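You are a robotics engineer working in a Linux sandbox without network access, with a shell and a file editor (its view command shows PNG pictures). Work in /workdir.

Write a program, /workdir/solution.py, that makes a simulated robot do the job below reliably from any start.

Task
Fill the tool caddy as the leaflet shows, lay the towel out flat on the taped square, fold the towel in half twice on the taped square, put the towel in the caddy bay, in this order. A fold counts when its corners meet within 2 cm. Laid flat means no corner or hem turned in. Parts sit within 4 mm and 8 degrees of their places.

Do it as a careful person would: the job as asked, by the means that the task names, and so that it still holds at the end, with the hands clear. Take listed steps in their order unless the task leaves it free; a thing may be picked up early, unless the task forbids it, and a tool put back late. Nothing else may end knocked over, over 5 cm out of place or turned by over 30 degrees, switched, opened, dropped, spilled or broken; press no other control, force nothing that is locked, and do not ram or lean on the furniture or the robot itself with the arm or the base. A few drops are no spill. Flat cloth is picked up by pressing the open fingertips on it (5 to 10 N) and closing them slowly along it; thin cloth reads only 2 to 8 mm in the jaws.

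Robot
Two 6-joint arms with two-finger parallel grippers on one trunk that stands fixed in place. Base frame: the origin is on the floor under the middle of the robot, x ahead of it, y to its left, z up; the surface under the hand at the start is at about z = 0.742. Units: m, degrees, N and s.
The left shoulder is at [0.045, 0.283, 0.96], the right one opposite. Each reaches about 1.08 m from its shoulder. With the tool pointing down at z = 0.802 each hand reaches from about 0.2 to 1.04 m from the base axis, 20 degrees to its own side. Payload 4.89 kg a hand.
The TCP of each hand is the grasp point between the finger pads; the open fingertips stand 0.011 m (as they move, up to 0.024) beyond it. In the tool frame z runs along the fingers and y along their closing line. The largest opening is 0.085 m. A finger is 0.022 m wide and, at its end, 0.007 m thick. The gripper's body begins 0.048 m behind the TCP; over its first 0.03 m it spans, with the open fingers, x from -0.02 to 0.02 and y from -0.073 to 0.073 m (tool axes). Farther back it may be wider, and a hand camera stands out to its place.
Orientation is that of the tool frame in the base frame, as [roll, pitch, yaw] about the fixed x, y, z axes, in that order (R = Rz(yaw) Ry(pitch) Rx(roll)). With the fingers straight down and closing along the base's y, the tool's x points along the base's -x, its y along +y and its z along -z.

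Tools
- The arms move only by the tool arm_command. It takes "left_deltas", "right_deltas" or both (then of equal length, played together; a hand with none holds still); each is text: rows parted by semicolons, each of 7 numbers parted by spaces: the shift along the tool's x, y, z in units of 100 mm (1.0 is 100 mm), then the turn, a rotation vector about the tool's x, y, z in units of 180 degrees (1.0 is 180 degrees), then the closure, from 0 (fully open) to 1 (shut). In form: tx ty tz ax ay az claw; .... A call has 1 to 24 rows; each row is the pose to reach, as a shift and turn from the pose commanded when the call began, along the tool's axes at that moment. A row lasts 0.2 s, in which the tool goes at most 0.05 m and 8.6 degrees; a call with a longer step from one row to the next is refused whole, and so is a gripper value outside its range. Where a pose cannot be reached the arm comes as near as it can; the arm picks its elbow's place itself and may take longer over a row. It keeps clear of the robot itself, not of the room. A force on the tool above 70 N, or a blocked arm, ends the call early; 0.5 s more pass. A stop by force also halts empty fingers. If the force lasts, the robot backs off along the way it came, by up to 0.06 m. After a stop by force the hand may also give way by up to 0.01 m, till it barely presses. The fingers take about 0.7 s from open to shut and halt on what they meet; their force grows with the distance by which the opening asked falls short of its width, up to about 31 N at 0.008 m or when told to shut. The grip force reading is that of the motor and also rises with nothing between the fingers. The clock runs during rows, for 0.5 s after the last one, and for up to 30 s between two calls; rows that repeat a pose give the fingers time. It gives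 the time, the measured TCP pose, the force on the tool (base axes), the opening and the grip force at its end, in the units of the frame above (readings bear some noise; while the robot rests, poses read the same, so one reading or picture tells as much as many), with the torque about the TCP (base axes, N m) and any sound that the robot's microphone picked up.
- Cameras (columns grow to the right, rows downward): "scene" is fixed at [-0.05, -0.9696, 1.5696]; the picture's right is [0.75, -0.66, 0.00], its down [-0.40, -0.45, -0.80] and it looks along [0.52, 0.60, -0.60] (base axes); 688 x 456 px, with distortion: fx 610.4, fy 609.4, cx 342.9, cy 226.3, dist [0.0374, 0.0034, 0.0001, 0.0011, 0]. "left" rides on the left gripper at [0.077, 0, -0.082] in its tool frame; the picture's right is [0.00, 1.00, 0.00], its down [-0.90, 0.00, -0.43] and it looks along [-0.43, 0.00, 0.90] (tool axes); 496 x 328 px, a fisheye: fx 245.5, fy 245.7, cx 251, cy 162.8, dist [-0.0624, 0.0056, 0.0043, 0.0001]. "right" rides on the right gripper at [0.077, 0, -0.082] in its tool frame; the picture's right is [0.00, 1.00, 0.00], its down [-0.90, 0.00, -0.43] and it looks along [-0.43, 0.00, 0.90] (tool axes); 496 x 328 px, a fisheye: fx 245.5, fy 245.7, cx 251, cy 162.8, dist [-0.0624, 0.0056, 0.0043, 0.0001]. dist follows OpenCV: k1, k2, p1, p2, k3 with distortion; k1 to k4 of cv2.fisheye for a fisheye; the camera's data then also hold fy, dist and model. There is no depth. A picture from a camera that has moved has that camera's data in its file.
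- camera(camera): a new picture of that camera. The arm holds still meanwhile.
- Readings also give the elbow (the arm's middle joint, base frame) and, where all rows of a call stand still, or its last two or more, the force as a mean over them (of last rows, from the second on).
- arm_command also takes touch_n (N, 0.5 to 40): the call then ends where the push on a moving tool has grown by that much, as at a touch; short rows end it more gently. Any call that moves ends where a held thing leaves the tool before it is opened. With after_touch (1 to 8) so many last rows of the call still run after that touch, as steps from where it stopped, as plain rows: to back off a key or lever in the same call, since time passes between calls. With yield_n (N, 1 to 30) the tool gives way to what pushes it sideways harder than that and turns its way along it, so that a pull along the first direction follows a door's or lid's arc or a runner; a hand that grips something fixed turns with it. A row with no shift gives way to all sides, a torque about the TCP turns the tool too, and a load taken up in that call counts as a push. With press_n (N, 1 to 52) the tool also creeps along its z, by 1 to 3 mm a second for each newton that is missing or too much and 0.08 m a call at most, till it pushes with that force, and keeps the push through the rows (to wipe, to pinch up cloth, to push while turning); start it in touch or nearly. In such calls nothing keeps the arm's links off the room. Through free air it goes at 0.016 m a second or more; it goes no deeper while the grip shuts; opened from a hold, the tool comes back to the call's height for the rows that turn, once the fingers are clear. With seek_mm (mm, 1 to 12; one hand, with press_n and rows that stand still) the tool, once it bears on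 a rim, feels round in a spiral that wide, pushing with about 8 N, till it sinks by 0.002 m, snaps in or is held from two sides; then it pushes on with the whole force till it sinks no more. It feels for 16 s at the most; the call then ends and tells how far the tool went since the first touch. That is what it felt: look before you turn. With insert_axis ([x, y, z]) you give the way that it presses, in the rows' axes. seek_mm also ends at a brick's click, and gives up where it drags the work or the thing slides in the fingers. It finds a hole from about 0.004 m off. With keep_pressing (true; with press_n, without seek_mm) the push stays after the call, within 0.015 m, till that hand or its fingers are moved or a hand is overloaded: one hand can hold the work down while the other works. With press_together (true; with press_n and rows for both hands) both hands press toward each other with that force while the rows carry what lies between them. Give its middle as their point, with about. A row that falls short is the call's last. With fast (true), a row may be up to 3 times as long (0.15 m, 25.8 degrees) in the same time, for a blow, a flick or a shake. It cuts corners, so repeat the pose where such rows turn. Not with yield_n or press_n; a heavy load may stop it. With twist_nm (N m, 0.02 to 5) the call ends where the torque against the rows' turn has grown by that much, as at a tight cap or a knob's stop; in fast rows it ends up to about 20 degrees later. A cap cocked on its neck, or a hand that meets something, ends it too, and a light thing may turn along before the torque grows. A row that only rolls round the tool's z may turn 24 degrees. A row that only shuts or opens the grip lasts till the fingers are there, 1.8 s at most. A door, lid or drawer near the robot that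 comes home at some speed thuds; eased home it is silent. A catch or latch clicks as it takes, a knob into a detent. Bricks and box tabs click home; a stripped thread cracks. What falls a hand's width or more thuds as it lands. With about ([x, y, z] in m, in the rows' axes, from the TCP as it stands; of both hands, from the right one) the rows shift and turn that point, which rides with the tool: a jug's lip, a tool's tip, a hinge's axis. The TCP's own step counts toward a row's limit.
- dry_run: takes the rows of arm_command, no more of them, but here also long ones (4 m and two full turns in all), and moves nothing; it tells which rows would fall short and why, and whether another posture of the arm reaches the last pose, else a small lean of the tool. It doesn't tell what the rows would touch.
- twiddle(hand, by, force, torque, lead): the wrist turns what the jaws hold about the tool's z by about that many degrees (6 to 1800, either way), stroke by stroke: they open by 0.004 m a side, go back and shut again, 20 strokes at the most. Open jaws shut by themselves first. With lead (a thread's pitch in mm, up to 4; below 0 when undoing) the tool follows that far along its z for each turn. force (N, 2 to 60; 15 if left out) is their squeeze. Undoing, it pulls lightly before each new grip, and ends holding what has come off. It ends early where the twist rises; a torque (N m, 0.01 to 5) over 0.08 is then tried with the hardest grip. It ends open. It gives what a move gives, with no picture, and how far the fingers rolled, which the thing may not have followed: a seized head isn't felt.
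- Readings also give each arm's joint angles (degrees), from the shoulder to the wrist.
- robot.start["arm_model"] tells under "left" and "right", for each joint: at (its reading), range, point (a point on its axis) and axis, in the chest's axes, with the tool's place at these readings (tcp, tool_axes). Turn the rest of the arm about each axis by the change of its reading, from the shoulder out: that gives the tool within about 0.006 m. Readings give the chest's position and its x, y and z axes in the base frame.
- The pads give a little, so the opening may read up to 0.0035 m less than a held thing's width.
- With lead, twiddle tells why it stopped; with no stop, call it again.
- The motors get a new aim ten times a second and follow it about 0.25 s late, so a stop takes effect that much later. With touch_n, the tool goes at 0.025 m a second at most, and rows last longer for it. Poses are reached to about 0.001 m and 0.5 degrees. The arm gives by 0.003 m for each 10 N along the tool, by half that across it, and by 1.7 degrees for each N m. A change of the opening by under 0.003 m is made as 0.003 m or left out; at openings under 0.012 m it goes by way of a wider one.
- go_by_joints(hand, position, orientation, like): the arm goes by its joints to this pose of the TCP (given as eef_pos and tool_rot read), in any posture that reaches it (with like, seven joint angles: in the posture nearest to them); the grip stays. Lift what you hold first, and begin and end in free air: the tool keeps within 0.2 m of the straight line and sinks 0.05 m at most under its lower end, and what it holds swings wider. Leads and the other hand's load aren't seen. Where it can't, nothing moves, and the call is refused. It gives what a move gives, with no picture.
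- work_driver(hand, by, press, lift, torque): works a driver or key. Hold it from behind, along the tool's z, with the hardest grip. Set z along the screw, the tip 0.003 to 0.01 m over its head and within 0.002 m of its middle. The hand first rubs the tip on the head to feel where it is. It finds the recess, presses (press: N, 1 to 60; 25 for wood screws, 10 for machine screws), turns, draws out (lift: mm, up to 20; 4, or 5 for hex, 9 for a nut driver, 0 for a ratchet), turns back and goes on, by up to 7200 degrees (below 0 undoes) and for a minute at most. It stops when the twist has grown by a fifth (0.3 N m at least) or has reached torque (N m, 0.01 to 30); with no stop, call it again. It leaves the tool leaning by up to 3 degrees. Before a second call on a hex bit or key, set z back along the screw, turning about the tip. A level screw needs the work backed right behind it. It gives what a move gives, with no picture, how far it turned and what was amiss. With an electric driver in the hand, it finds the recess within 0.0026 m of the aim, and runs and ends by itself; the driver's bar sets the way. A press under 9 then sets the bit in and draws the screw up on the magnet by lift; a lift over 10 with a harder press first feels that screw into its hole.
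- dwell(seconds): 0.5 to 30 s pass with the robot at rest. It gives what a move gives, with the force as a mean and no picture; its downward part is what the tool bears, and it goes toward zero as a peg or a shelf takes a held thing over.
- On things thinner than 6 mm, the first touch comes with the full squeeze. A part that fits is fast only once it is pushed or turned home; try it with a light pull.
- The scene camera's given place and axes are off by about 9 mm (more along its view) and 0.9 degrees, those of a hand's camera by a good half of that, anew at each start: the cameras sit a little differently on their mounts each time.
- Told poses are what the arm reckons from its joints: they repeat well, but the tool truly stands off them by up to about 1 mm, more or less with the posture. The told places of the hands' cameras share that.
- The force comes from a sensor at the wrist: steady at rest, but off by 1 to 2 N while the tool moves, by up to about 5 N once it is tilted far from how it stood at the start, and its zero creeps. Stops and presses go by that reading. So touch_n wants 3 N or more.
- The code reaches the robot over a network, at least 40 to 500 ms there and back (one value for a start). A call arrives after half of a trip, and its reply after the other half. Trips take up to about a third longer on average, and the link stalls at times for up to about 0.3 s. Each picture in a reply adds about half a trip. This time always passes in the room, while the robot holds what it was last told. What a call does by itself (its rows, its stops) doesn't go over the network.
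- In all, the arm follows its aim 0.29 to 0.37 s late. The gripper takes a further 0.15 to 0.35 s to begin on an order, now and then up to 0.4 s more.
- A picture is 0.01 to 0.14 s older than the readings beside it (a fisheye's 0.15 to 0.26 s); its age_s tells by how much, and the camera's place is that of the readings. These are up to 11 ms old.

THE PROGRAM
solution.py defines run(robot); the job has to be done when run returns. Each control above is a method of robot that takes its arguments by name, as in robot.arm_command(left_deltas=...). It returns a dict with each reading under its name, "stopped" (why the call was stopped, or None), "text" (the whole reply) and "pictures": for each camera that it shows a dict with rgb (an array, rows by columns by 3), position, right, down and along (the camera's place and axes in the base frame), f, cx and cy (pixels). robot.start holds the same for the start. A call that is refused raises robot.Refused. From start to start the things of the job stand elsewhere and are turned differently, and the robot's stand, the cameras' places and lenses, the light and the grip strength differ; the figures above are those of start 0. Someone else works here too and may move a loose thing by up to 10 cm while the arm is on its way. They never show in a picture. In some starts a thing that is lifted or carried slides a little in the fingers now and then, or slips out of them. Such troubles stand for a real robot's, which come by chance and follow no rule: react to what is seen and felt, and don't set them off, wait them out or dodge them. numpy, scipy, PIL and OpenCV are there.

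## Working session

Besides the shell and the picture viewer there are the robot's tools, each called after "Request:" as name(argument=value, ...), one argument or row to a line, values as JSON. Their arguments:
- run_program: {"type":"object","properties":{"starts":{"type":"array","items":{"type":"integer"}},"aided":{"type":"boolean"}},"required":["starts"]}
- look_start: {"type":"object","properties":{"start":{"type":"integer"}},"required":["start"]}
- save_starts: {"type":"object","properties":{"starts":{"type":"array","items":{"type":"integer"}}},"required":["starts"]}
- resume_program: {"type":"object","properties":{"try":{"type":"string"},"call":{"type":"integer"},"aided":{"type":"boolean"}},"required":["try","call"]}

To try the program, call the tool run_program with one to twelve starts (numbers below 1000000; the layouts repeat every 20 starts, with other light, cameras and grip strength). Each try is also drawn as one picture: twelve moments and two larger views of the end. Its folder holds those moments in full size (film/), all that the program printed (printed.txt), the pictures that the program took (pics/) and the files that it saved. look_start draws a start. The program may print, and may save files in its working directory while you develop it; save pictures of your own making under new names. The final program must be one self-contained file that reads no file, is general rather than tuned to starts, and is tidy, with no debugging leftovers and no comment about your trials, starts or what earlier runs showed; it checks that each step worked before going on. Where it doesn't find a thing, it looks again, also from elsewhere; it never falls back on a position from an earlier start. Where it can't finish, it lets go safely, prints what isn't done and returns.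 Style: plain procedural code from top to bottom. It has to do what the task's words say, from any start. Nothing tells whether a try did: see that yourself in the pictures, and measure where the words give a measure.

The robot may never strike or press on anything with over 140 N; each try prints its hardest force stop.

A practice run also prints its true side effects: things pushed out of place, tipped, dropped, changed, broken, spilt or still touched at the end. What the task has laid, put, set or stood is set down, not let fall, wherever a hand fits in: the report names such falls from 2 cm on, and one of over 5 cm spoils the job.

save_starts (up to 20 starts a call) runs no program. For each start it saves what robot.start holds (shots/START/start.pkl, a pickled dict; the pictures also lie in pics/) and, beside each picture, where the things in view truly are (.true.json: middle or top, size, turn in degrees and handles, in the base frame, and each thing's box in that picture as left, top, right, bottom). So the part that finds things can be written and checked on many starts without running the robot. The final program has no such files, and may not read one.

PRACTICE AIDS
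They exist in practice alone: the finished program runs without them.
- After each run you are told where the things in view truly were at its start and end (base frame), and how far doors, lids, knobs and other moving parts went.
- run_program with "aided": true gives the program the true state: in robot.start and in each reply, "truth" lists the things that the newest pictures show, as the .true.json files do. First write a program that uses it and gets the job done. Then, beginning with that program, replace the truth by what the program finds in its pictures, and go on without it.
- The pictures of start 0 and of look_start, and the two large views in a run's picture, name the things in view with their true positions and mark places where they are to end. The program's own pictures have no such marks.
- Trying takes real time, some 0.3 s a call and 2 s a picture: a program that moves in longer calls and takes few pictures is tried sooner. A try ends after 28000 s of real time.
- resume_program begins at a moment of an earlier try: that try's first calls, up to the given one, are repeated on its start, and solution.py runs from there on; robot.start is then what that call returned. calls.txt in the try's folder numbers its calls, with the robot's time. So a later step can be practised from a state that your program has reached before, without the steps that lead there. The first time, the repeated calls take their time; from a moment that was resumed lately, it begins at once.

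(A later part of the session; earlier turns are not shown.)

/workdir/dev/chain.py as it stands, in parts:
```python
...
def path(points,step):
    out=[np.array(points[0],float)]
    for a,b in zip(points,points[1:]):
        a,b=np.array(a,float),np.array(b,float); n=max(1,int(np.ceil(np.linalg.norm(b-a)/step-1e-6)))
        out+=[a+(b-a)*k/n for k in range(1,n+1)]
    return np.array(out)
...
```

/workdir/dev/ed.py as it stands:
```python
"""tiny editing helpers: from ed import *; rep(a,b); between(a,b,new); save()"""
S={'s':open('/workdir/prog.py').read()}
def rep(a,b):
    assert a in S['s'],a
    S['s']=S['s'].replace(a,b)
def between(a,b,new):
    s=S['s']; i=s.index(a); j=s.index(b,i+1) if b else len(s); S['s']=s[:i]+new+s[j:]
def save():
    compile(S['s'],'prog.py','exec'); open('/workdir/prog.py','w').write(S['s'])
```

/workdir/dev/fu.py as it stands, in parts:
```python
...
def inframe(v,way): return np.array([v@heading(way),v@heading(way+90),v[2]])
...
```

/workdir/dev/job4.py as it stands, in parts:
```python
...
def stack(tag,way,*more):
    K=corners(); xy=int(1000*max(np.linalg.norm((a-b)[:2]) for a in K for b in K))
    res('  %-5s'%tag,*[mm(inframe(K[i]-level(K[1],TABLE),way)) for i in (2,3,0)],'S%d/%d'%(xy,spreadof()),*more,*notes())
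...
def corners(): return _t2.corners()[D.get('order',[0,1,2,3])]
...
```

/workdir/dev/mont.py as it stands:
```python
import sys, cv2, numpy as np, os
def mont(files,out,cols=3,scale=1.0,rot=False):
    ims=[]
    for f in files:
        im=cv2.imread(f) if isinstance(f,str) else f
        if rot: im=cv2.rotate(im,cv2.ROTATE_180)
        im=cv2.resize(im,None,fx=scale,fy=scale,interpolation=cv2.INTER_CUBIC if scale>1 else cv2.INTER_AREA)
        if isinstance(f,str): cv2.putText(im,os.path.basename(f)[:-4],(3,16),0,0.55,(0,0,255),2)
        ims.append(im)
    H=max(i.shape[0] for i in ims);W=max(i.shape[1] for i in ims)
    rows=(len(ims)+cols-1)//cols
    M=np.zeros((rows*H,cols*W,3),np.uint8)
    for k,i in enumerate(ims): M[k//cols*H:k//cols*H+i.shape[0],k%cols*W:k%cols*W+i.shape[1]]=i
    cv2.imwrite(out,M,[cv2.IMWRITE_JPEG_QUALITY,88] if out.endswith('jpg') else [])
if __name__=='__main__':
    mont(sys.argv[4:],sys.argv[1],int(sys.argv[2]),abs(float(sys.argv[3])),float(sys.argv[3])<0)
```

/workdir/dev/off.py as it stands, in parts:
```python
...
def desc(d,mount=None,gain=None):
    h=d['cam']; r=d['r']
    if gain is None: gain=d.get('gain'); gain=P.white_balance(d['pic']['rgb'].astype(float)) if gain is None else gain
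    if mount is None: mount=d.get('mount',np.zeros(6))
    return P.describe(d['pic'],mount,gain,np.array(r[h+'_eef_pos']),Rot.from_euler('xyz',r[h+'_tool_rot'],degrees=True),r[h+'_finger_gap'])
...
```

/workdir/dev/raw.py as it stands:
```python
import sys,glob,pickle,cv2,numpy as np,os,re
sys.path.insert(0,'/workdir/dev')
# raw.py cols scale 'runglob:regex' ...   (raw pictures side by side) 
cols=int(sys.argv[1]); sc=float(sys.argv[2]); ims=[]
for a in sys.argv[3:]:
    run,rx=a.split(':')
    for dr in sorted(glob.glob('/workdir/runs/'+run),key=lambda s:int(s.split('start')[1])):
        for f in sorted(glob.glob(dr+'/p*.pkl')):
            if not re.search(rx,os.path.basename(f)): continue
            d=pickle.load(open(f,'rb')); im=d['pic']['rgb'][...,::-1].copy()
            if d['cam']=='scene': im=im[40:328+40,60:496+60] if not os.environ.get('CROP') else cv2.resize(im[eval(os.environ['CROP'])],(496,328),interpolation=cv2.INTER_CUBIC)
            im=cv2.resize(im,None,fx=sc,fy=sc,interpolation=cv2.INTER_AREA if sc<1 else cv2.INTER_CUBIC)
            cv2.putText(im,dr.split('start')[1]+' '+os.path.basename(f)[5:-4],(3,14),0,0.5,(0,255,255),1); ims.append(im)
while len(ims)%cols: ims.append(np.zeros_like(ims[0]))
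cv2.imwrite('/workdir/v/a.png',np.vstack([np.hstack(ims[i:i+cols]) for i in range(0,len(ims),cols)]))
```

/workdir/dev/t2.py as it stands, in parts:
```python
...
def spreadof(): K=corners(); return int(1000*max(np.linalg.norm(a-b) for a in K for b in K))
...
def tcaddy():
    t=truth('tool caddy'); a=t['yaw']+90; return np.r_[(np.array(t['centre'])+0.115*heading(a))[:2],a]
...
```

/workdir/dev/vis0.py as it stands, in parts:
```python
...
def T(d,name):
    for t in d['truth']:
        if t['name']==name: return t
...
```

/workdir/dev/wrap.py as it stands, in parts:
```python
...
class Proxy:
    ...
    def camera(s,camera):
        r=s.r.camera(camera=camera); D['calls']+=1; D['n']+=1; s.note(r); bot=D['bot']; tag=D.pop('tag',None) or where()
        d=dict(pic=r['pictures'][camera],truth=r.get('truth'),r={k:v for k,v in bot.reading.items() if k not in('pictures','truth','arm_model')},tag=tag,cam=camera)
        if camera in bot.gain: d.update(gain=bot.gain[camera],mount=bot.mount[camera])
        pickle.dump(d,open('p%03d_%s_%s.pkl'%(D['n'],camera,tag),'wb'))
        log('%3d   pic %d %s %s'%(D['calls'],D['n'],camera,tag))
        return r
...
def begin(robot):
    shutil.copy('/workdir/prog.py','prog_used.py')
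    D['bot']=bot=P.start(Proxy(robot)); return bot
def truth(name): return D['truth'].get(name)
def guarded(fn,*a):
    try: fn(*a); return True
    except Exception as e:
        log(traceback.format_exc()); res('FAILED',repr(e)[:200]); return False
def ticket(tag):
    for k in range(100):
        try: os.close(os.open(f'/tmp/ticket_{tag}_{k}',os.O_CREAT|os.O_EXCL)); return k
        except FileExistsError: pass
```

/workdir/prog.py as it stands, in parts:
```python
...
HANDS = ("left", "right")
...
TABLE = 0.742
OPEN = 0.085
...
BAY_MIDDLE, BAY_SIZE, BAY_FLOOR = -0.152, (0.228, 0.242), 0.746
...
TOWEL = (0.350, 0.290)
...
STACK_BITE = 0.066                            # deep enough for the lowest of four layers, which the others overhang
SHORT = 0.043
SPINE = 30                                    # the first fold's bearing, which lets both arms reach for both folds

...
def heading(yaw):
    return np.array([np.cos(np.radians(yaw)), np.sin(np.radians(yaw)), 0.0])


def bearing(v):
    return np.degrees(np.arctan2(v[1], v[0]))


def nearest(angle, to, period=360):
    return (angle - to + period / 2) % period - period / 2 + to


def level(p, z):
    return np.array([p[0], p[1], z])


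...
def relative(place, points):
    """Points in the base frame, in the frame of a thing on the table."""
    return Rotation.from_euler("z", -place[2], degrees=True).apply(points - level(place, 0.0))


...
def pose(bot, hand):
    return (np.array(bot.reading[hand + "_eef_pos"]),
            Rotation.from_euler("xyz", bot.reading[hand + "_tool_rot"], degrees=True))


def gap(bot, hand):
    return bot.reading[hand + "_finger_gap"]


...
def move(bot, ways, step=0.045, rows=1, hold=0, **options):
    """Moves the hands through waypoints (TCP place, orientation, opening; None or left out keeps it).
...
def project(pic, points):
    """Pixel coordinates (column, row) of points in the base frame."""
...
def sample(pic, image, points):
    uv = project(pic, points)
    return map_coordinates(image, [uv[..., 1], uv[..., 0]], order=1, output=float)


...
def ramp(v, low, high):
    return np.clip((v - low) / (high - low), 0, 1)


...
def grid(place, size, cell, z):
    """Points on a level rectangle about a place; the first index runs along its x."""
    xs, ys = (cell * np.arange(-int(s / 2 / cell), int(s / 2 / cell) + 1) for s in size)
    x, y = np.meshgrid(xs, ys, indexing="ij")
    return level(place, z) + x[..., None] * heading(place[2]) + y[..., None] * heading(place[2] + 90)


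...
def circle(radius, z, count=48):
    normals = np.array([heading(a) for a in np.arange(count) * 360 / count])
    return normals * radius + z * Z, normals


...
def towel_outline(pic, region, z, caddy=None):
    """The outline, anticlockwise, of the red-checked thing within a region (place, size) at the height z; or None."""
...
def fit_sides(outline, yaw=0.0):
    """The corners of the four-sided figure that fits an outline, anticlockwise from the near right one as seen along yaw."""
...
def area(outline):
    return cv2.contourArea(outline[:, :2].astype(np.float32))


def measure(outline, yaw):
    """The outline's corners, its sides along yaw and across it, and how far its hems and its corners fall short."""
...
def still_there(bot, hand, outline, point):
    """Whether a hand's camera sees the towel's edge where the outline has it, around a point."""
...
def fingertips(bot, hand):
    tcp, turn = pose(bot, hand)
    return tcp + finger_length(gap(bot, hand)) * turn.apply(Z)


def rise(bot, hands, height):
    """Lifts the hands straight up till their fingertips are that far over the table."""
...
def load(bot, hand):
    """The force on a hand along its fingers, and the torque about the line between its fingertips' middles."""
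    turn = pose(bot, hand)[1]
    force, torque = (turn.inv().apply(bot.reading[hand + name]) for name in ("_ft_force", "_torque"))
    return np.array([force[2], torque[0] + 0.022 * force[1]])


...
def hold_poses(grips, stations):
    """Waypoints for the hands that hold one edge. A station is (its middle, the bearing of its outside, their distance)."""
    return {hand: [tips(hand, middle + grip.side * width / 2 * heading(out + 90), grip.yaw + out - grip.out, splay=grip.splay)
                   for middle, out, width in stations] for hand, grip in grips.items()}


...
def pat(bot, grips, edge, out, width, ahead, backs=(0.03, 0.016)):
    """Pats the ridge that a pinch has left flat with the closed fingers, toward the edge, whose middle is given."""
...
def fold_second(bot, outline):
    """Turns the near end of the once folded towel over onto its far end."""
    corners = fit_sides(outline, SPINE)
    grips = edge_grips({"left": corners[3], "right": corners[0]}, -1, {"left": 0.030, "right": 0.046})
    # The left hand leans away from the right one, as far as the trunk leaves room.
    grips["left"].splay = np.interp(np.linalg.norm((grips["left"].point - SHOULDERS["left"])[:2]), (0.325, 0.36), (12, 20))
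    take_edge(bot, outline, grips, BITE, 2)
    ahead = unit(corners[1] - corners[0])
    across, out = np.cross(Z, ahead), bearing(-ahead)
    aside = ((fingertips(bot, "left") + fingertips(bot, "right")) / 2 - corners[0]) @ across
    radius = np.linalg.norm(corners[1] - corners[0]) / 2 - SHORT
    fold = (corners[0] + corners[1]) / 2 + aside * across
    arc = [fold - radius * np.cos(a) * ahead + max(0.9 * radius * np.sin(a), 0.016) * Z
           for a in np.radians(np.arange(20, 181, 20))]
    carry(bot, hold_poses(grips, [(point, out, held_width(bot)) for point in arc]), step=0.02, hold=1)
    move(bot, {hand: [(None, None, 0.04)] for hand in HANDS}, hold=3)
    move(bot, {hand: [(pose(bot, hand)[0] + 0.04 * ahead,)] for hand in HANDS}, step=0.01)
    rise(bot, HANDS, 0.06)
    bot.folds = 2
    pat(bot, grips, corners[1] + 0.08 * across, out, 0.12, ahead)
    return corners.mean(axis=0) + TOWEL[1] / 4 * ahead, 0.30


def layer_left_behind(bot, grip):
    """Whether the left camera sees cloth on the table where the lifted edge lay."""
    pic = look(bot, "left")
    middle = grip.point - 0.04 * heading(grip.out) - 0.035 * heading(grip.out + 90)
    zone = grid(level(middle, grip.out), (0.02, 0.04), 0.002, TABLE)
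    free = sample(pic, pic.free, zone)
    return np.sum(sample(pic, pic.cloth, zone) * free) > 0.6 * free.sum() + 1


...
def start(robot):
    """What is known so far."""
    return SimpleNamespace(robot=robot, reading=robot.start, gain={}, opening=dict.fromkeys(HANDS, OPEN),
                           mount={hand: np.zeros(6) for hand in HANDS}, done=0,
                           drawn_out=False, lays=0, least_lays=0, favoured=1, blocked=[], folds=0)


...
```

```bash
cd /workdir; cat dev/o10.py | head -30; python dev/o10.py 059 twice 5
```

```text
from off import *
from prog import *
# o10.py run tag cols starts... : rectified, contrast-stretched
ims=[]; tag=sys.argv[2]
for dr in sorted(glob.glob('/workdir/runs/'+sys.argv[1]+'*')):
    if sys.argv[4:] and dr.split('start')[1] not in sys.argv[4:]: continue
    for f in sorted(glob.glob(dr+'/p*_%s.pkl'%tag))[-1:]:
        d=pickle.load(open(f,'rb')); K=np.array(T(d,'towel')['own_corners']); p=desc(d)
        if tag=='once': way=bearing(K[1]-K[0])-90; c=(K[0]+K[1])/2-0.08*heading(way); size=(0.22,0.33); cell=0.0009
        else:
            o=towel_outline(p,((*K[1][:2],0),(0.6,0.6)),TABLE+0.003); way=nearest(cv2.minAreaRect(o[:,:2].astype(np.float32))[2],bearing(K[1]-o.mean(0))+50,90); c=K[1]-0.06*heading(way)+0.075*heading(way+90); size=(0.20,0.23); cell=0.0008
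        g=grid((c[0],c[1],way+180),size,cell,TABLE+0.004)
        im=np.stack([sample(p,p.rgb[...,k],g) for k in (2,1,0)],-1); w=np.percentile(im[...,1],90)
        im=((im/w-0.4)*390).clip(0,255).astype(np.uint8).copy()
        for i,q in enumerate(K):
            q=p.position+(q-p.position)*(TABLE+0.004-p.position[2])/(q[2]-p.position[2]); r=relative((c[0],c[1],way+180),q)
            uv=(int((r[1]+size[1]/2)/cell),int((r[0]+size[0]/2)/cell)); cv2.circle(im,uv,2,(255,0,0),-1); cv2.putText(im,str(i),(uv[0]+3,uv[1]+10),0,0.35,(255,120,0),1)
        cv2.putText(im,dr.split('start')[1],(3,im.shape[0]-4),0,0.45,(0,255,255),1); ims.append(im)
mont(ims,'/workdir/v/a.png',int(sys.argv[3]),1)
```

View /workdir/v/a.png

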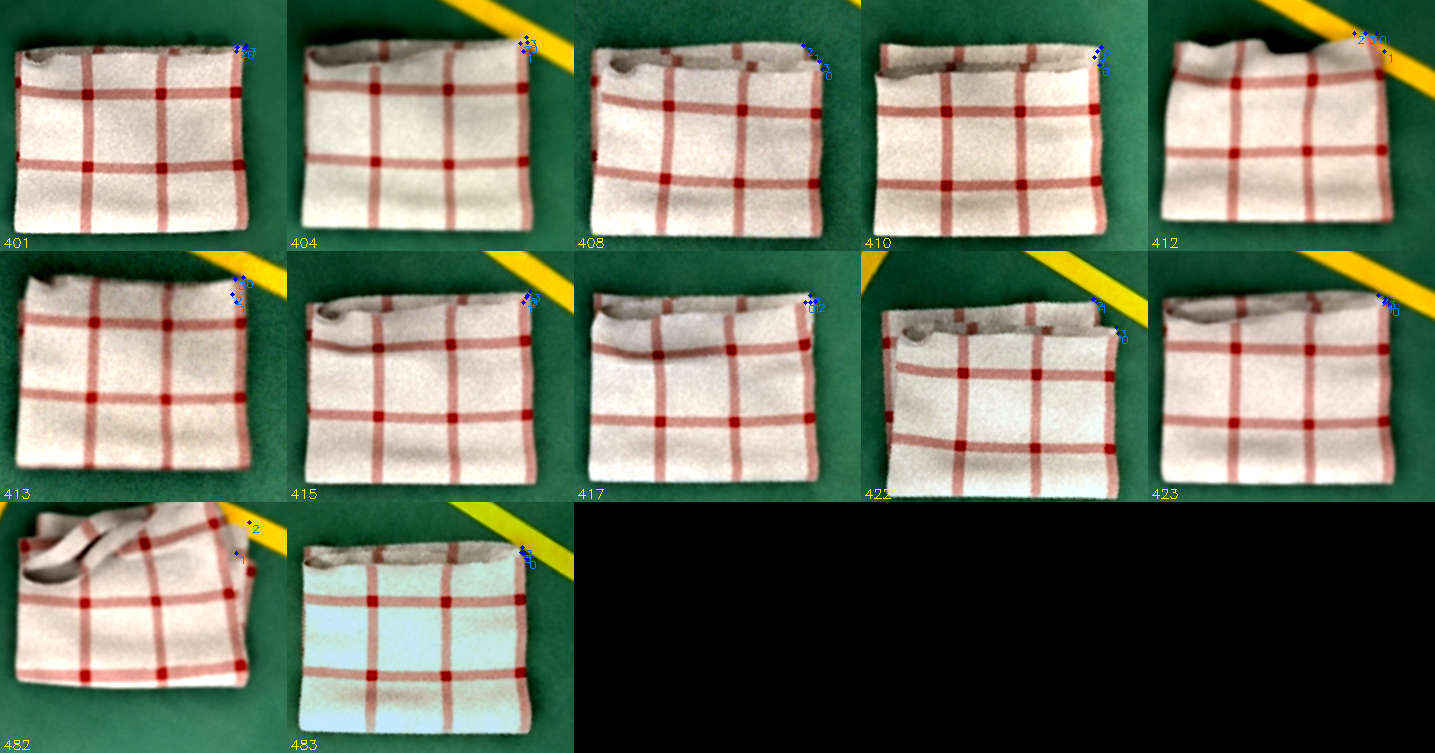

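```bash
cd /workdir; cat dev/off.py | head -30; cat > dev/o28.py <<'E'
from off import *
from prog import *
# o28.py runglob : flatness measures of the 'look' pictures
for dr in sorted(glob.glob('/workdir/runs/'+sys.argv[1])):
    for f in sorted(glob.glob(dr+'/p*_left_look.pkl')):
        d=pickle.load(open(f,'rb')); t=T(d,'towel'); K=np.array(t['own_corners']); p=desc(d)
        if t['lies_open']<0.9: continue
        o=towel_outline(p,((*K.mean(0)[:2],0),(0.7,0.7)),TABLE+0.002); s=measure(o,0)
        b=[1000*np.linalg.norm((o-c)[:,:2],axis=1).min() for c in s.corners[[0,3,2,1]]]
        e=[1000*np.linalg.norm((K[:,:2]-c[:2]),axis=1).min() for c in s.corners[[0,3,2,1]]]
        print(dr[-12:],f.split('/')[-1][:4],'z',np.round(1000*(K[:,2]-TABLE)).astype(int),'in',np.round(e).astype(int),'blunt',np.round(b).astype(int),'dent %.0f a %.3f'%(1000*s.dent,area(o)/np.prod(TOWEL)),'open',t['lies_open'])
E
cd dev; python o28.py '059*'; cd ..; python dev/raw.py 4 0.7 '059_start412:lifted' '059_start401:lifted'; for s in 404 415; do grep -n "let_go_of_edge" runs/059_start$s/log.txt | tail -2 | cut -c1-120; done
```

```text
import sys; sys.path.insert(0,'/workdir'); sys.path.insert(0,'/workdir/dev')
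import prog as P, numpy as np, cv2, time, glob, pickle
from vis0 import load,T,N,top,virt
from mont import mont
from scipy.spatial.transform import Rotation as Rot
def desc(d,mount=None,gain=None):
    h=d['cam']; r=d['r']
    if gain is None: gain=d.get('gain'); gain=P.white_balance(d['pic']['rgb'].astype(float)) if gain is None else gain
    if mount is None: mount=d.get('mount',np.zeros(6))
    return P.describe(d['pic'],mount,gain,np.array(r[h+'_eef_pos']),Rot.from_euler('xyz',r[h+'_tool_rot'],degrees=True),r[h+'_finger_gap'])
def true_caddy(d):
    t=T(d,'tool caddy'); a=t['yaw']+90; return np.r_[(np.array(t['centre'])+0.115*P.heading(a))[:2],a]
def true_tray(d):
    t=T(d,'white drying tray'); return np.r_[t['centre'][:2],t['yaw']+90]
def err(a,b): return None if a is None else '[%.1f %.1f %.1f]'%(1000*(a[0]-b[0]),1000*(a[1]-b[1]),P.nearest(a[2]-b[2],0) if len(a)>2 and len(b)>2 else 0)
def classes(p):
    im=p.white[...,None]*[220,220,220]+p.blue[...,None]*[255,0,0]+p.green[...,None]*[0,160,0]+p.yellow[...,None]*[0,255,255]+p.red[...,None]*[0,0,255]
    return (im.clip(0,255)*(0.4+0.6*p.free[...,None])).astype(np.uint8)
def shown(p): return ((p.rgb[...,::-1]*200).clip(0,255)*(0.5+0.5*p.free[...,None])+(1-p.free[...,None])*[60,0,60]).clip(0,255).astype(np.uint8)
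059_start401 p016 z [2 1 2 1] in [5 3 4 2] blunt [3 0 5 2] dent 5 a 1.026 open 0.98
059_start404 p017 z [2 1 2 2] in [5 2 5 5] blunt [4 3 6 5] dent 4 a 1.033 open 0.98
059_start408 p017 z [1 1 1 1] in [4 2 3 4] blunt [4 2 6 4] dent 5 a 1.026 open 0.98
059_start410 p018 z [1 4 1 2] in [5 4 6 2] blunt [3 1 6 3] dent 4 a 1.027 open 0.98
059_start412 p016 z [1 5 1 2] in [5 2 6 7] blunt [3 2 1 0] dent 11 a 1.047 open 0.98
059_start412 p020 z [2 4 1 1] in [ 6  5 15  3] blunt [4 6 5 0] dent 12 a 1.063 open 0.99
059_start412 p023 z [2 8 1 1] in [5 8 5 6] blunt [3 6 5 5] dent 5 a 1.049 open 1.0
059_start413 p016 z [1 1 1 2] in [6 1 7 3] blunt [4 2 8 3] dent 5 a 1.041 open 1.0
059_start415 p018 z [1 1 1 3] in [6 3 3 6] blunt [3 0 6 5] dent 6 a 1.028 open 0.97
059_start417 p017 z [1 1 2 2] in [5 4 6 8] blunt [5 0 6 5] dent 5 a 1.032 open 0.99
059_start422 p019 z [ 2 12  1  8] in [4 8 1 3] blunt [3 3 4 1] dent 8 a 1.025 open 0.98
059_start422 p026 z [ 1 16  1  5] in [ 5 24  2  9] blunt [ 3 13  2  1] dent 10 a 1.029 open 0.99
059_start422 p029 z [ 1 18  1  4] in [ 4 18  4  8] blunt [ 4 10  4  1] dent 7 a 1.035 open 1.0
059_start423 p017 z [2 1 1 2] in [4 2 6 4] blunt [2 2 6 4] dent 4 a 1.037 open 0.99
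059_start482 p019 z [ 2 17  1 12] in [ 9 11  4  7] blunt [4 4 3 0] dent 7 a 1.057 open 0.97
059_start482 p026 z [ 2 15  1  3] in [ 7 28  9  5] blunt [ 3 13  5  3] dent 9 a 1.061 open 0.98
059_start482 p029 z [11 13  1  3] in [11 24  5  5] blunt [ 6 12  4  4] dent 8 a 1.049 open 0.99
059_start482 p032 z [ 8 13  8  9] in [12 26  6  9] blunt [ 5 13  0  3] dent 9 a 1.045 open 0.99
059_start482 p035 z [ 4 13  6  9] in [ 7 26  2  9] blunt [ 2 11  1  3] dent 11 a 1.048 open 0.97
059_start482 p038 z [ 5 13  6  9] in [ 6 24  2 10] blunt [ 2 12  1  0] dent 38 a 1.048 open 0.98
059_start483 p017 z [1 1 1 1] in [1 2 5 4] blunt [2 1 7 5] dent 5 a 1.020 open 0.99
124:124  235.1  843 let_go_of_edge     l [0.4772,-0.2156,0.795] F[-0.7,0.2,-0.3] gap 0.0504 g0  
125:125  236.3  845 let_go_of_edge     l [0.4767,-0.2152,0.8358] F[0.1,-0.4,-0.5] gap 0.0504 g0  
122:122  218.9  861 let_go_of_edge     l [0.473,-0.0846,0.7946] F[0.6,0.0,1.3] gap 0.0499 g0  
123:123  220.0  863 let_go_of_edge     l [0.4732,-0.0848,0.8358] F[0.1,0.4,1.0] gap 0.0499 g0  
```

View /workdir/v/a.png

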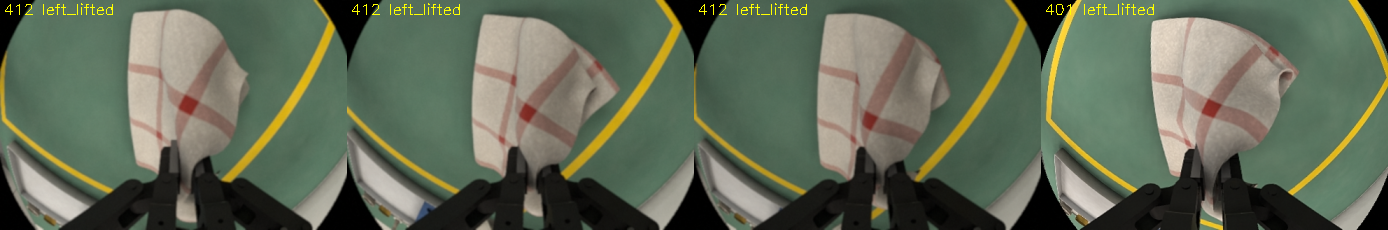

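```bash
cd /workdir; sed -n '/^def white_balance/,/^def look(/p' prog.py; cat > dev/o29.py <<'E'
from off import *
from prog import *
ims=[]
for a in sys.argv[2:]:
    f=glob.glob('/workdir/runs/'+a+'*')[0]; d=pickle.load(open(f,'rb')); K=np.array(T(d,'towel')['own_corners']); p=desc(d)
    c=K.mean(0); g=grid((c[0],c[1],180),(0.46,0.46),0.0014,TABLE+0.002)
    im=np.stack([sample(p,p.rgb[...,k],g) for k in (2,1,0)],-1); im=(im*220).clip(0,255).astype(np.uint8).copy()
    cl=np.repeat((sample(p,p.cloth,g)*255).astype(np.uint8)[...,None],3,2).copy()
    o=towel_outline(p,((*c[:2],0),(0.7,0.7)),TABLE+0.002)
    if o is not None:
        for q in relative((c[0],c[1],180),o):
            for I in (im,cl): cv2.circle(I,(int((q[1]+0.23)/0.0014),int((q[0]+0.23)/0.0014)),0,(255,0,0),-1)
    cv2.putText(im,a[-8:],(3,14),0,0.45,(0,255,255),1); ims+=[im,cl]
mont(ims,'/workdir/v/a.png',int(sys.argv[1]),1)
E
cd dev; ls ../runs/059_start412 | grep lifted; python o29.py 4 059_start412/p016 059_start412/p020 059_start482/p038 059_start482/p019 059_start422/p019 059_start412/p036
```

```text
def white_balance(rgb):
    """The gains that give the green table top its known colour."""
    pixels = rgb.reshape(-1, 3)
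    pixels = pixels[(pixels[:, 1] > 35) & (pixels[:, 1] > pixels[:, 2]) & (pixels[:, 1] < 240)]
    greenness = np.log(pixels[:, 1] / (pixels[:, 0] + 1))
    return TABLE_COLOUR / np.median(pixels[greenness > np.percentile(greenness, 92) - 0.08], axis=0)


def ramp(v, low, high):
    return np.clip((v - low) / (high - low), 0, 1)


def describe(raw, error, gain, tcp, turn, opening):
    """A hand camera's picture as maps of its colours, and of where the fingers leave the view free."""
    told = np.array(raw["position"]), np.array([raw["right"], raw["down"], raw["along"]])
    pic = remounted(SimpleNamespace(told=told, dist=list(raw["dist"]), centre=np.array([raw["cx"], raw["cy"]]),
                                    focal=np.array([raw["f"], raw["fy"]])), error)
    pic.rgb = (raw["rgb"] * gain).astype(np.float32)
    red, green, blue = np.log(cv2.GaussianBlur(pic.rgb, (0, 0), 0.7) + 0.03).transpose(2, 0, 1)
    pic.light = pic.rgb.mean(axis=2)
    lit = ramp(pic.light, 0.15, 0.25)
    pic.blue = ramp(blue - green, 0.15, 0.35) * ramp(pic.light, 0.05, 0.12)
    pic.green = ramp(green - red, 0.10, 0.20) * ramp(blue - green, 0.15, 0.0) * lit
    pic.yellow = ramp(green - blue, 0.35, 0.7) * lit
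    pic.brass = cv2.dilate(ramp(green - blue, 0.25, 0.4) * (1 - pic.green) * lit, np.ones((7, 7)))
    pic.red = ramp(red - green, 0.3, 0.6) * (1 - pic.yellow) * lit
    pic.cloth = ramp(pic.light, 0.22, 0.32) * (1 - pic.green) * (1 - pic.blue) * (1 - pic.yellow)
    pic.white = ramp(pic.light, 0.35, 0.55) * pic.cloth * (1 - pic.red)

    free = cv2.morphologyEx((raw["rgb"].max(axis=2) > 12).astype(np.uint8), cv2.MORPH_CLOSE, np.ones((41, 41)))
    free = cv2.erode(free, np.ones((7, 7)), borderValue=0)
    for side in (-1, 1):
        for x, ys, zs in ((0.012, (-0.002, 0.014), (-0.03, finger_length(opening))),
                          (0.020, (-0.009, 0.034), (-0.07, finger_length(opening) - 0.040))):
            box = [[a, side * (opening / 2 + b), c] for a in (-x, 0, x) for b in ys for c in zs]
            cv2.fillConvexPoly(free, cv2.convexHull(project(pic, tcp + turn.apply(box)).astype(np.int32)), 0)
    pic.free = free.astype(np.float32)
    return pic


def look(bot, hand):
p036_left_lifted.pkl
p040_left_lifted.pkl
p044_left_lifted.pkl
```

View /workdir/v/a.png

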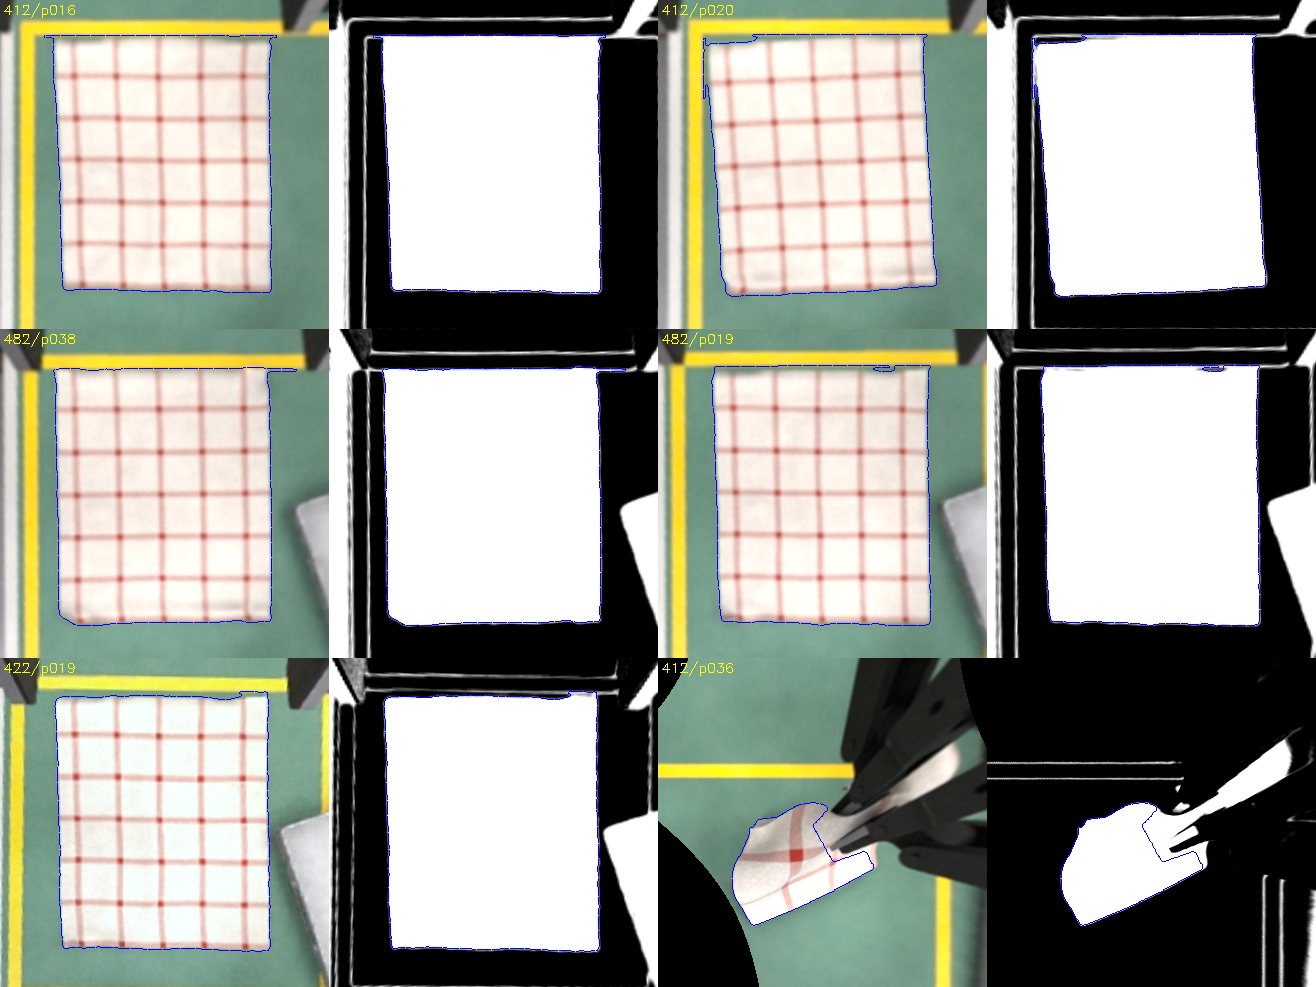

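```bash
cd /workdir/dev; cat > o30.py <<'E'
from off import *
from prog import *
V=[]
for f in sorted(glob.glob('/workdir/runs/05[29]*/p*_left_look.pkl')+glob.glob('/workdir/runs/05[29]*/p*still_there.pkl'))[::3]:
    d=pickle.load(open(f,'rb')); p=desc(d); t=T(d,'towel')
    if t is None: continue
    o=towel_outline(p,((*t['centre'][:2],0),(0.6,0.6)),TABLE+0.002)
    if o is None: continue
    m=np.zeros(p.light.shape,np.uint8); cv2.fillPoly(m,[project(p,o).astype(np.int32)],1); m=cv2.erode(m,np.ones((5,5)))>0
    r,g,b=np.log(cv2.GaussianBlur(p.rgb,(0,0),0.7)+0.03).transpose(2,0,1); m&=p.light>0.27
    if m.sum()>100: V.append(np.percentile((g-b)[m],[1,50,95,99.5]))
V=np.array(V); print(len(V)); print(np.round(np.percentile(V,[0,10,50,90,100],axis=0),3))
ims=[]
for f in sorted(glob.glob('/workdir/runs/05[29]*/p*_left_lifted.pkl')):
    d=pickle.load(open(f,'rb')); p=desc(d); K=np.array(T(d,'towel')['own_corners'])
    e=pickle.load(open(sorted(g for g in glob.glob(f.rsplit('/',1)[0]+'/p*twice.pkl') if g<f)[-1],'rb')); q=desc(e)
    o=towel_outline(q,((*q.position[:2],0),(0.6,0.6)),TABLE+0.002); c=fit_sides(o,30); first=bearing(c[2]-c[1])-90; pt=c[1]+0.075*heading(first+90)
    pl=(*pt[:2],first+180); g=grid(pl,(0.16,0.2),0.0012,TABLE)
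    im=np.stack([sample(p,p.rgb[...,k]*(0.5+0.5*p.free),g) for k in (2,1,0)],-1); im=(im*220).clip(0,255).astype(np.uint8).copy()
    def dot(P_,col):
        for a in relative(pl,P_): cv2.circle(im,(int((a[1]+0.1)/0.0012),int((a[0]+0.08)/0.0012)),0,col,-1)
    dot(o,(255,0,0)); mid=pt-0.04*heading(first)-0.035*heading(first+90); z=grid(level(mid,first),(0.02,0.04),0.002,TABLE); dot(z[::3,::3].reshape(-1,3),(0,0,255))
    fr=sample(p,p.free,z); cv2.putText(im,'%s z%d %d/%d'%(f.split('/')[-2][-3:],1000*(K[1][2]-TABLE),(sample(p,p.cloth,z)*fr).sum(),fr.sum()),(2,12),0,0.4,(0,255,255),1); ims.append(im)
mont(ims,'/workdir/v/a.png',8,1)
E
python o30.py
```

```text
107
[[-0.094 -0.019  0.044  0.066]
 [-0.025  0.032  0.052  0.074]
 [ 0.023  0.041  0.063  0.095]
 [ 0.034  0.054  0.078  0.121]
 [ 0.046  0.072  0.11   0.257]]
```

View /workdir/v/a.png

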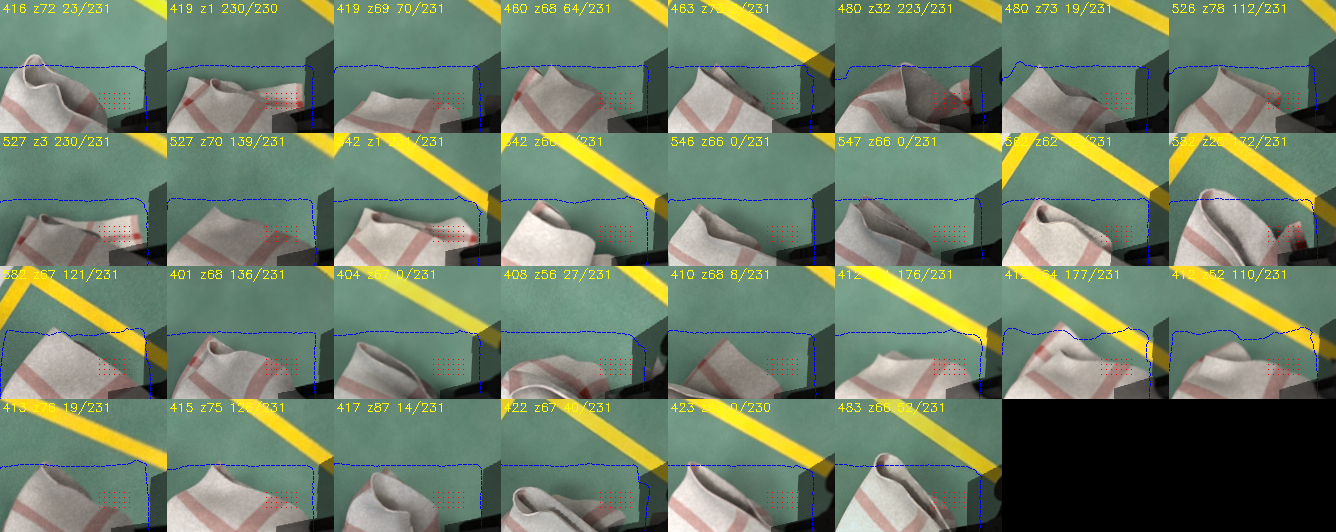

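```bash
cd /workdir/dev; python - <<'E'
from ed import *
rep('''    pic.cloth = ramp(pic.light, 0.22, 0.32) * (1 - pic.green) * (1 - pic.blue) * (1 - pic.yellow)
    pic.white = ramp(pic.light, 0.35, 0.55) * pic.cloth * (1 - pic.red)
''','''    pale = ramp(pic.light, 0.22, 0.32) * (1 - pic.green) * (1 - pic.blue)
    pic.cloth = pale * ramp(green - blue, 0.30, 0.16)
    pic.white = pale * ramp(pic.light, 0.35, 0.55) * (1 - pic.yellow) * (1 - pic.red)
''')
save()
E
grep -n "\.cloth" ../prog.py | cut -c1-110; python o28.py '059*' | cut -c1-120; cat > o31.py <<'E'
from off import *
from prog import *
for f in sorted(glob.glob('/workdir/runs/0[456][0-9]*/p*_left_lifted.pkl')):
    d=pickle.load(open(f,'rb')); p=desc(d); K=np.array(T(d,'towel')['own_corners'])
    e=pickle.load(open(sorted(g for g in glob.glob(f.rsplit('/',1)[0]+'/p*twice.pkl') if g<f)[-1],'rb')); q=desc(e)
    o=towel_outline(q,((*q.position[:2],0),(0.6,0.6)),TABLE+0.002); c=fit_sides(o,30); first=bearing(c[2]-c[1])-90; pt=c[1]+0.075*heading(first+90)
    out=[]
    for b,l,sz in ((0.029,0.058,(0.014,0.016)),(0.035,0.058,(0.016,0.016)),(0.035,0.055,(0.02,0.02))):
        mid=pt-b*heading(first)-l*heading(first+90); z=grid(level(mid,first),sz,0.002,TABLE); fr=sample(p,p.free,z)
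        out.append('%.2f(%.1f)'%((sample(p,p.cloth,z)*fr).sum()/(fr.sum()+1),fr.mean()))
    z=1000*(K[:,2].min()-TABLE)
    if z<45 or float(out[2][:4])>0.1: print(f.split('/')[-2],'z%d'%z,*out)
E
python o31.py
```

```text
267:    pic.cloth = pale * ramp(green - blue, 0.30, 0.16)
725:    cloth = (sample(pic, pic.cloth * pic.free, ground) > 0.5) & (table > 0)
885:    return np.sum((sample(pic, pic.cloth, inside) > sample(pic, pic.cloth, outside) + 0.4)[free]) > 0.5 * 
1247:    return np.sum(sample(pic, pic.cloth, zone) * free) > 0.6 * free.sum() + 1
059_start401 p016 z [2 1 2 1] in [5 3 4 2] blunt [3 0 5 2] dent 5 a 1.026 open 0.98
059_start404 p017 z [2 1 2 2] in [5 2 5 5] blunt [4 3 6 5] dent 4 a 1.033 open 0.98
059_start408 p017 z [1 1 1 1] in [4 2 3 4] blunt [4 2 6 4] dent 5 a 1.026 open 0.98
059_start410 p018 z [1 4 1 2] in [5 4 6 2] blunt [3 1 6 3] dent 4 a 1.027 open 0.98
059_start412 p016 z [1 5 1 2] in [5 2 6 5] blunt [3 2 3 2] dent 4 a 1.036 open 0.98
059_start412 p020 z [2 4 1 1] in [5 6 8 2] blunt [4 6 8 2] dent 6 a 1.051 open 0.99
059_start412 p023 z [2 8 1 1] in [5 8 5 6] blunt [3 6 5 5] dent 5 a 1.049 open 1.0
059_start413 p016 z [1 1 1 2] in [6 1 7 3] blunt [4 2 8 3] dent 5 a 1.041 open 1.0
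059_start415 p018 z [1 1 1 3] in [6 3 3 6] blunt [3 0 6 5] dent 6 a 1.028 open 0.97
059_start417 p017 z [1 1 2 2] in [4 4 6 8] blunt [4 1 6 5] dent 5 a 1.031 open 0.99
059_start422 p019 z [ 2 12  1  8] in [4 8 1 3] blunt [3 3 4 1] dent 3 a 1.023 open 0.98
059_start422 p026 z [ 1 16  1  5] in [ 5 24  2  9] blunt [ 3 13  2  2] dent 10 a 1.026 open 0.99
059_start422 p029 z [ 1 18  1  4] in [ 3 18  4  8] blunt [ 4 10  4  1] dent 7 a 1.033 open 1.0
059_start423 p017 z [2 1 1 2] in [4 2 6 4] blunt [2 2 6 4] dent 4 a 1.037 open 0.99
059_start482 p019 z [ 2 17  1 12] in [ 9 11  5  4] blunt [4 4 5 1] dent 4 a 1.046 open 0.97
059_start482 p026 z [ 2 15  1  3] in [ 7 28  9  2] blunt [ 3 13  5  3] dent 9 a 1.052 open 0.98
059_start482 p029 z [11 13  1  3] in [11 24  5  5] blunt [ 6 12  5  4] dent 8 a 1.047 open 0.99
059_start482 p032 z [ 8 13  8  9] in [12 26  6  9] blunt [ 5 13  0  5] dent 9 a 1.043 open 0.99
059_start482 p035 z [ 4 13  6  9] in [ 7 26  2  9] blunt [ 2 11  1  4] dent 8 a 1.046 open 0.97
059_start482 p038 z [ 5 13  6  9] in [ 6 23  3  9] blunt [ 2 11  2  4] dent 8 a 1.039 open 0.98
059_start483 p017 z [1 1 1 1] in [1 2 5 4] blunt [2 1 7 5] dent 5 a 1.020 open 0.99
049_start411 z1 0.52(1.0) 0.63(1.0) 0.74(1.0)
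052_start419 z1 0.90(0.9) 0.93(0.9) 0.96(0.9)
052_start480 z32 0.98(0.7) 0.89(0.7) 0.90(0.8)
052_start527 z3 0.98(1.0) 0.99(1.0) 0.99(1.0)
052_start542 z1 0.68(1.0) 0.87(1.0) 0.90(1.0)
052_start582 z25 0.51(1.0) 0.72(1.0) 0.75(1.0)Traceback (most recent call last):
  File "/workdir/dev/o31.py", line 5, in <module>
    e=pickle.load(open(sorted(g for g in glob.glob(f.rsplit('/',1)[0]+'/p*twice.pkl') if g<f)[-1],'rb')); q=desc(e)
                       ~~~~~~~~~~~~~~~~~~~~~~~~~~~~~~~~~~~~~~~~~~~~~~~~~~~~~~~~~~~~~~~~~~~~~~^^^^
IndexError: list index out of range
```

```bash
cd /workdir/dev; sed -i "s#runs/0\[456\]\[0-9\]\*#runs/059*#" o31.py; python o31.py; grep -n "twice" ../runs/059_start404/log.txt | cut -c1-80; sed -n '116,140p' ../runs/059_start404/log.txt | cut -c1-150
```

```text
059_start412 z61 0.00(1.0) 0.11(1.0) 0.22(1.0)
059_start412 z64 0.04(1.0) 0.43(1.0) 0.48(1.0)
108:108   pic 27 left twice
141:## PRINT The caddy is filled, and the towel lies in its bay, folded twice.
115  212.1  703 pinch              l [0.7085,0.2109,0.7551] F[-0.9,1.8,9.5] T[0.12,-0.02,0.04] R[-177.8,-0.1,119.9] gap 0.0829 g4 {'press_n': 9} 
116  217.8  736 pinch              l [0.6779,0.1933,0.7681] F[2.3,0.8,8.3] T[0.0,0.09,-0.05] R[-173.6,0.2,119.9] gap 0.0109 g43 {'press_n': 9} 
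118  221.9  766 carry              l [0.6437,0.1746,0.8346] F[0.5,0.0,-0.6] gap 0.0104 g43  
119   pic 30 left lifted
120  227.9  803 carry              l [0.382,-0.195,0.9169] F[0.3,-0.2,-0.1] gap 0.0087 g36  
121  229.0  808 carry              l [0.382,-0.1949,0.9169] F[0.1,-0.2,-0.1] gap 0.0087 g36  
122  231.4  823 carry              l [0.424,-0.204,0.8298] F[-0.3,-0.2,0.0] gap 0.0087 g36  
123  233.5  835 carry              l [0.4575,-0.2108,0.795] F[-0.5,-0.4,0.1] gap 0.0087 g36  
124  235.1  843 let_go_of_edge     l [0.4772,-0.2156,0.795] F[-0.7,0.2,-0.3] gap 0.0504 g0  
125  236.3  845 let_go_of_edge     l [0.4767,-0.2152,0.8358] F[0.1,-0.4,-0.5] gap 0.0504 g0  
126  238.4  847 pat                l [0.4757,-0.2718,0.8201] F[-0.2,0.1,0.0] gap 0.0000 g34  
127  240.6  852 pat                l [0.4788,-0.2724,0.7801] F[0.1,-1.0,0.9] gap 0.0000 g34  
128  242.6  861 pat                l [0.4819,-0.2735,0.7741] F[-1.5,1.1,6.9] T[0.07,-0.05,0.02] R[-179.9,0.1,77.0] gap 0.0000 g35 {'press_n': 7} 
129  243.8  865 pat                l [0.4819,-0.2733,0.8133] F[-0.1,-0.3,-0.7] gap 0.0000 g34  
130  245.5  868 pat                l [0.4902,-0.2752,0.8196] F[-0.6,-0.1,-0.3] gap 0.0000 g34  
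131  247.6  872 pat                l [0.4939,-0.2755,0.7805] F[-0.4,-0.2,0.2] gap 0.0000 g35  
132  249.6  880 pat                l [0.4965,-0.2765,0.7741] F[-1.5,0.7,6.2] T[0.11,-0.01,0.01] R[-179.9,0.1,77.0] gap 0.0000 g34 {'press_n': 7} 
133  250.8  884 pat                l [0.4961,-0.2762,0.8127] F[-0.1,-0.3,-0.6] gap 0.0000 g34  
134  252.5  885 pat                l [0.5039,-0.2785,0.8202] F[-0.3,0.1,-0.2] gap 0.0000 g35  
135  254.7  889 pat                l [0.5073,-0.2786,0.7796] F[0.1,0.0,0.8] gap 0.0000 g35  
136  256.8  897 pat                l [0.5104,-0.2796,0.7736] F[-1.6,0.6,6.9] T[0.1,-0.03,0.0] R[179.6,-0.2,77.0] gap 0.0000 g34 {'press_n': 7} 
137  258.0  903 pat                l [0.5104,-0.2797,0.8132] F[0.0,-0.3,-0.2] gap 0.0000 g35  
138  261.8  907 follow_caddy       l [0.5128,-0.1973,0.9451] F[0.0,-0.4,0.3] gap 0.0851 g0  
139   pic 31 left bay
##   BAY   [14,10,5] [19,7,9] [15,3,12] S20/20 True centre [-1,0] t261 g[109] left0 z67
```

```bash
cd /workdir/dev; python - <<'E'
from ed import *
rep('''    middle = grip.point - 0.04 * heading(grip.out) - 0.035 * heading(grip.out + 90)
    zone = grid(level(middle, grip.out), (0.02, 0.04), 0.002, TABLE)
    free = sample(pic, pic.free, zone)
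    return np.sum(sample(pic, pic.cloth, zone) * free) > 0.6 * free.sum() + 1''','''    middle = grip.point - 0.035 * heading(grip.out) - 0.058 * heading(grip.out + 90)
    zone = grid(level(middle, grip.out), (0.016, 0.016), 0.002, TABLE)
    free = sample(pic, pic.free, zone)
    return np.sum(sample(pic, pic.cloth, zone) * free) > 0.55 * (free.sum() + 1)''')
rep("where the lifted edge lay","where the corners of the lifted edge lay")
rep("SHORT = 0.043\n",""); rep("/ 2 - SHORT\n","/ 2 - 0.043\n")
save()
E
cat >> job6.py <<'E'
def restore2(robot,runs):
    key='l '+str(robot.start['left_eef_pos']).replace(' ','')
    for f in sorted(glob.glob('/workdir/runs/%s/log.txt'%runs)):
        if key in open(f).read(): break
    else: raise Exception('no source '+key)
    dr=os.path.dirname(f); bot=begin(robot); bot.reading=robot.start
    for g in sorted(glob.glob(dr+'/p*.pkl')):
        d=pickle.load(open(g,'rb'))
        for t in d['truth']: D['truth'].setdefault(t['name'],t)
        if 'gain' in d: bot.mount[d['cam']]=d['mount']; bot.gain[d['cam']]=d['gain']
    t=truth('taped square'); bot.square=np.r_[(t.get('top') or t['centre'])[:2],0.0]; bot.caddy=tcaddy()
    for h in HANDS: bot.opening[h]=0.0 if gap(bot,h)<0.013 else min(OPEN,gap(bot,h))
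    bot.source=dr.split('/')[-1]; return bot
def snap(bot,tag,way,origin):
    D['tag']=tag; bot.robot.camera(camera='left'); K=corners()
    s='%-6s c1%s '%(tag,mm(inframe(K[1]-origin,way)))+' '.join(mm(inframe(K[i]-level(K[1],origin[2]),way)) for i in (2,3,0))+' S%d'%spreadof(); res(s); print(s)
def release_test(bot,opening=0.05,pull=0.02,height=0.025,backs=(0.045,0.03,0.016),lateral=0.055,two=False):
    out=nearest(bot.caddy[2],0,90); ahead=heading(out); end=level(fingertips(bot,'left'),BAY_FLOOR)
    grips={"left":SimpleNamespace(point=end,out=out,yaw=out-90,side=0,splay=0)}
    snap(bot,'held',out,end)
    if height!=0.025: move(bot,hold_poses(grips,[(end+height*Z+max(0.025-height,0)*ahead,out,0)]),step=0.01,hold=2)
    if two:
        move(bot,{'left':[(None,None,0.03)]},hold=3); move(bot,{'left':[(pose(bot,'left')[0]+pull*ahead,None,opening)]},step=0.008,hold=3)
    else: move(bot,{'left':[(pose(bot,'left')[0]+pull*ahead,None,opening)]},hold=3)
    snap(bot,'open',out,end); rise(bot,grips,0.07); snap(bot,'up',out,end)
    edge=end+(0.066+pull-0.01)*ahead-lateral*heading(out+90)
    pat(bot,grips,edge,out,0,ahead,backs); snap(bot,'pat',out,end)
E
cd ..; cat > solution.py <<'E'
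import sys; sys.path.insert(0,'/workdir/dev')
from job6 import *
V=[dict(),dict(opening=0.08),dict(opening=0.08,height=0.042),dict(opening=0.08,height=0.012)]
def run(robot):
    k=ticket('ae'); bot=restore2(robot,'059*'); v=V[k%len(V)]; print(bot.source,v); res(bot.source,v)
    guarded(lambda:release_test(bot,**v))
E
```

```text
(no output)
```

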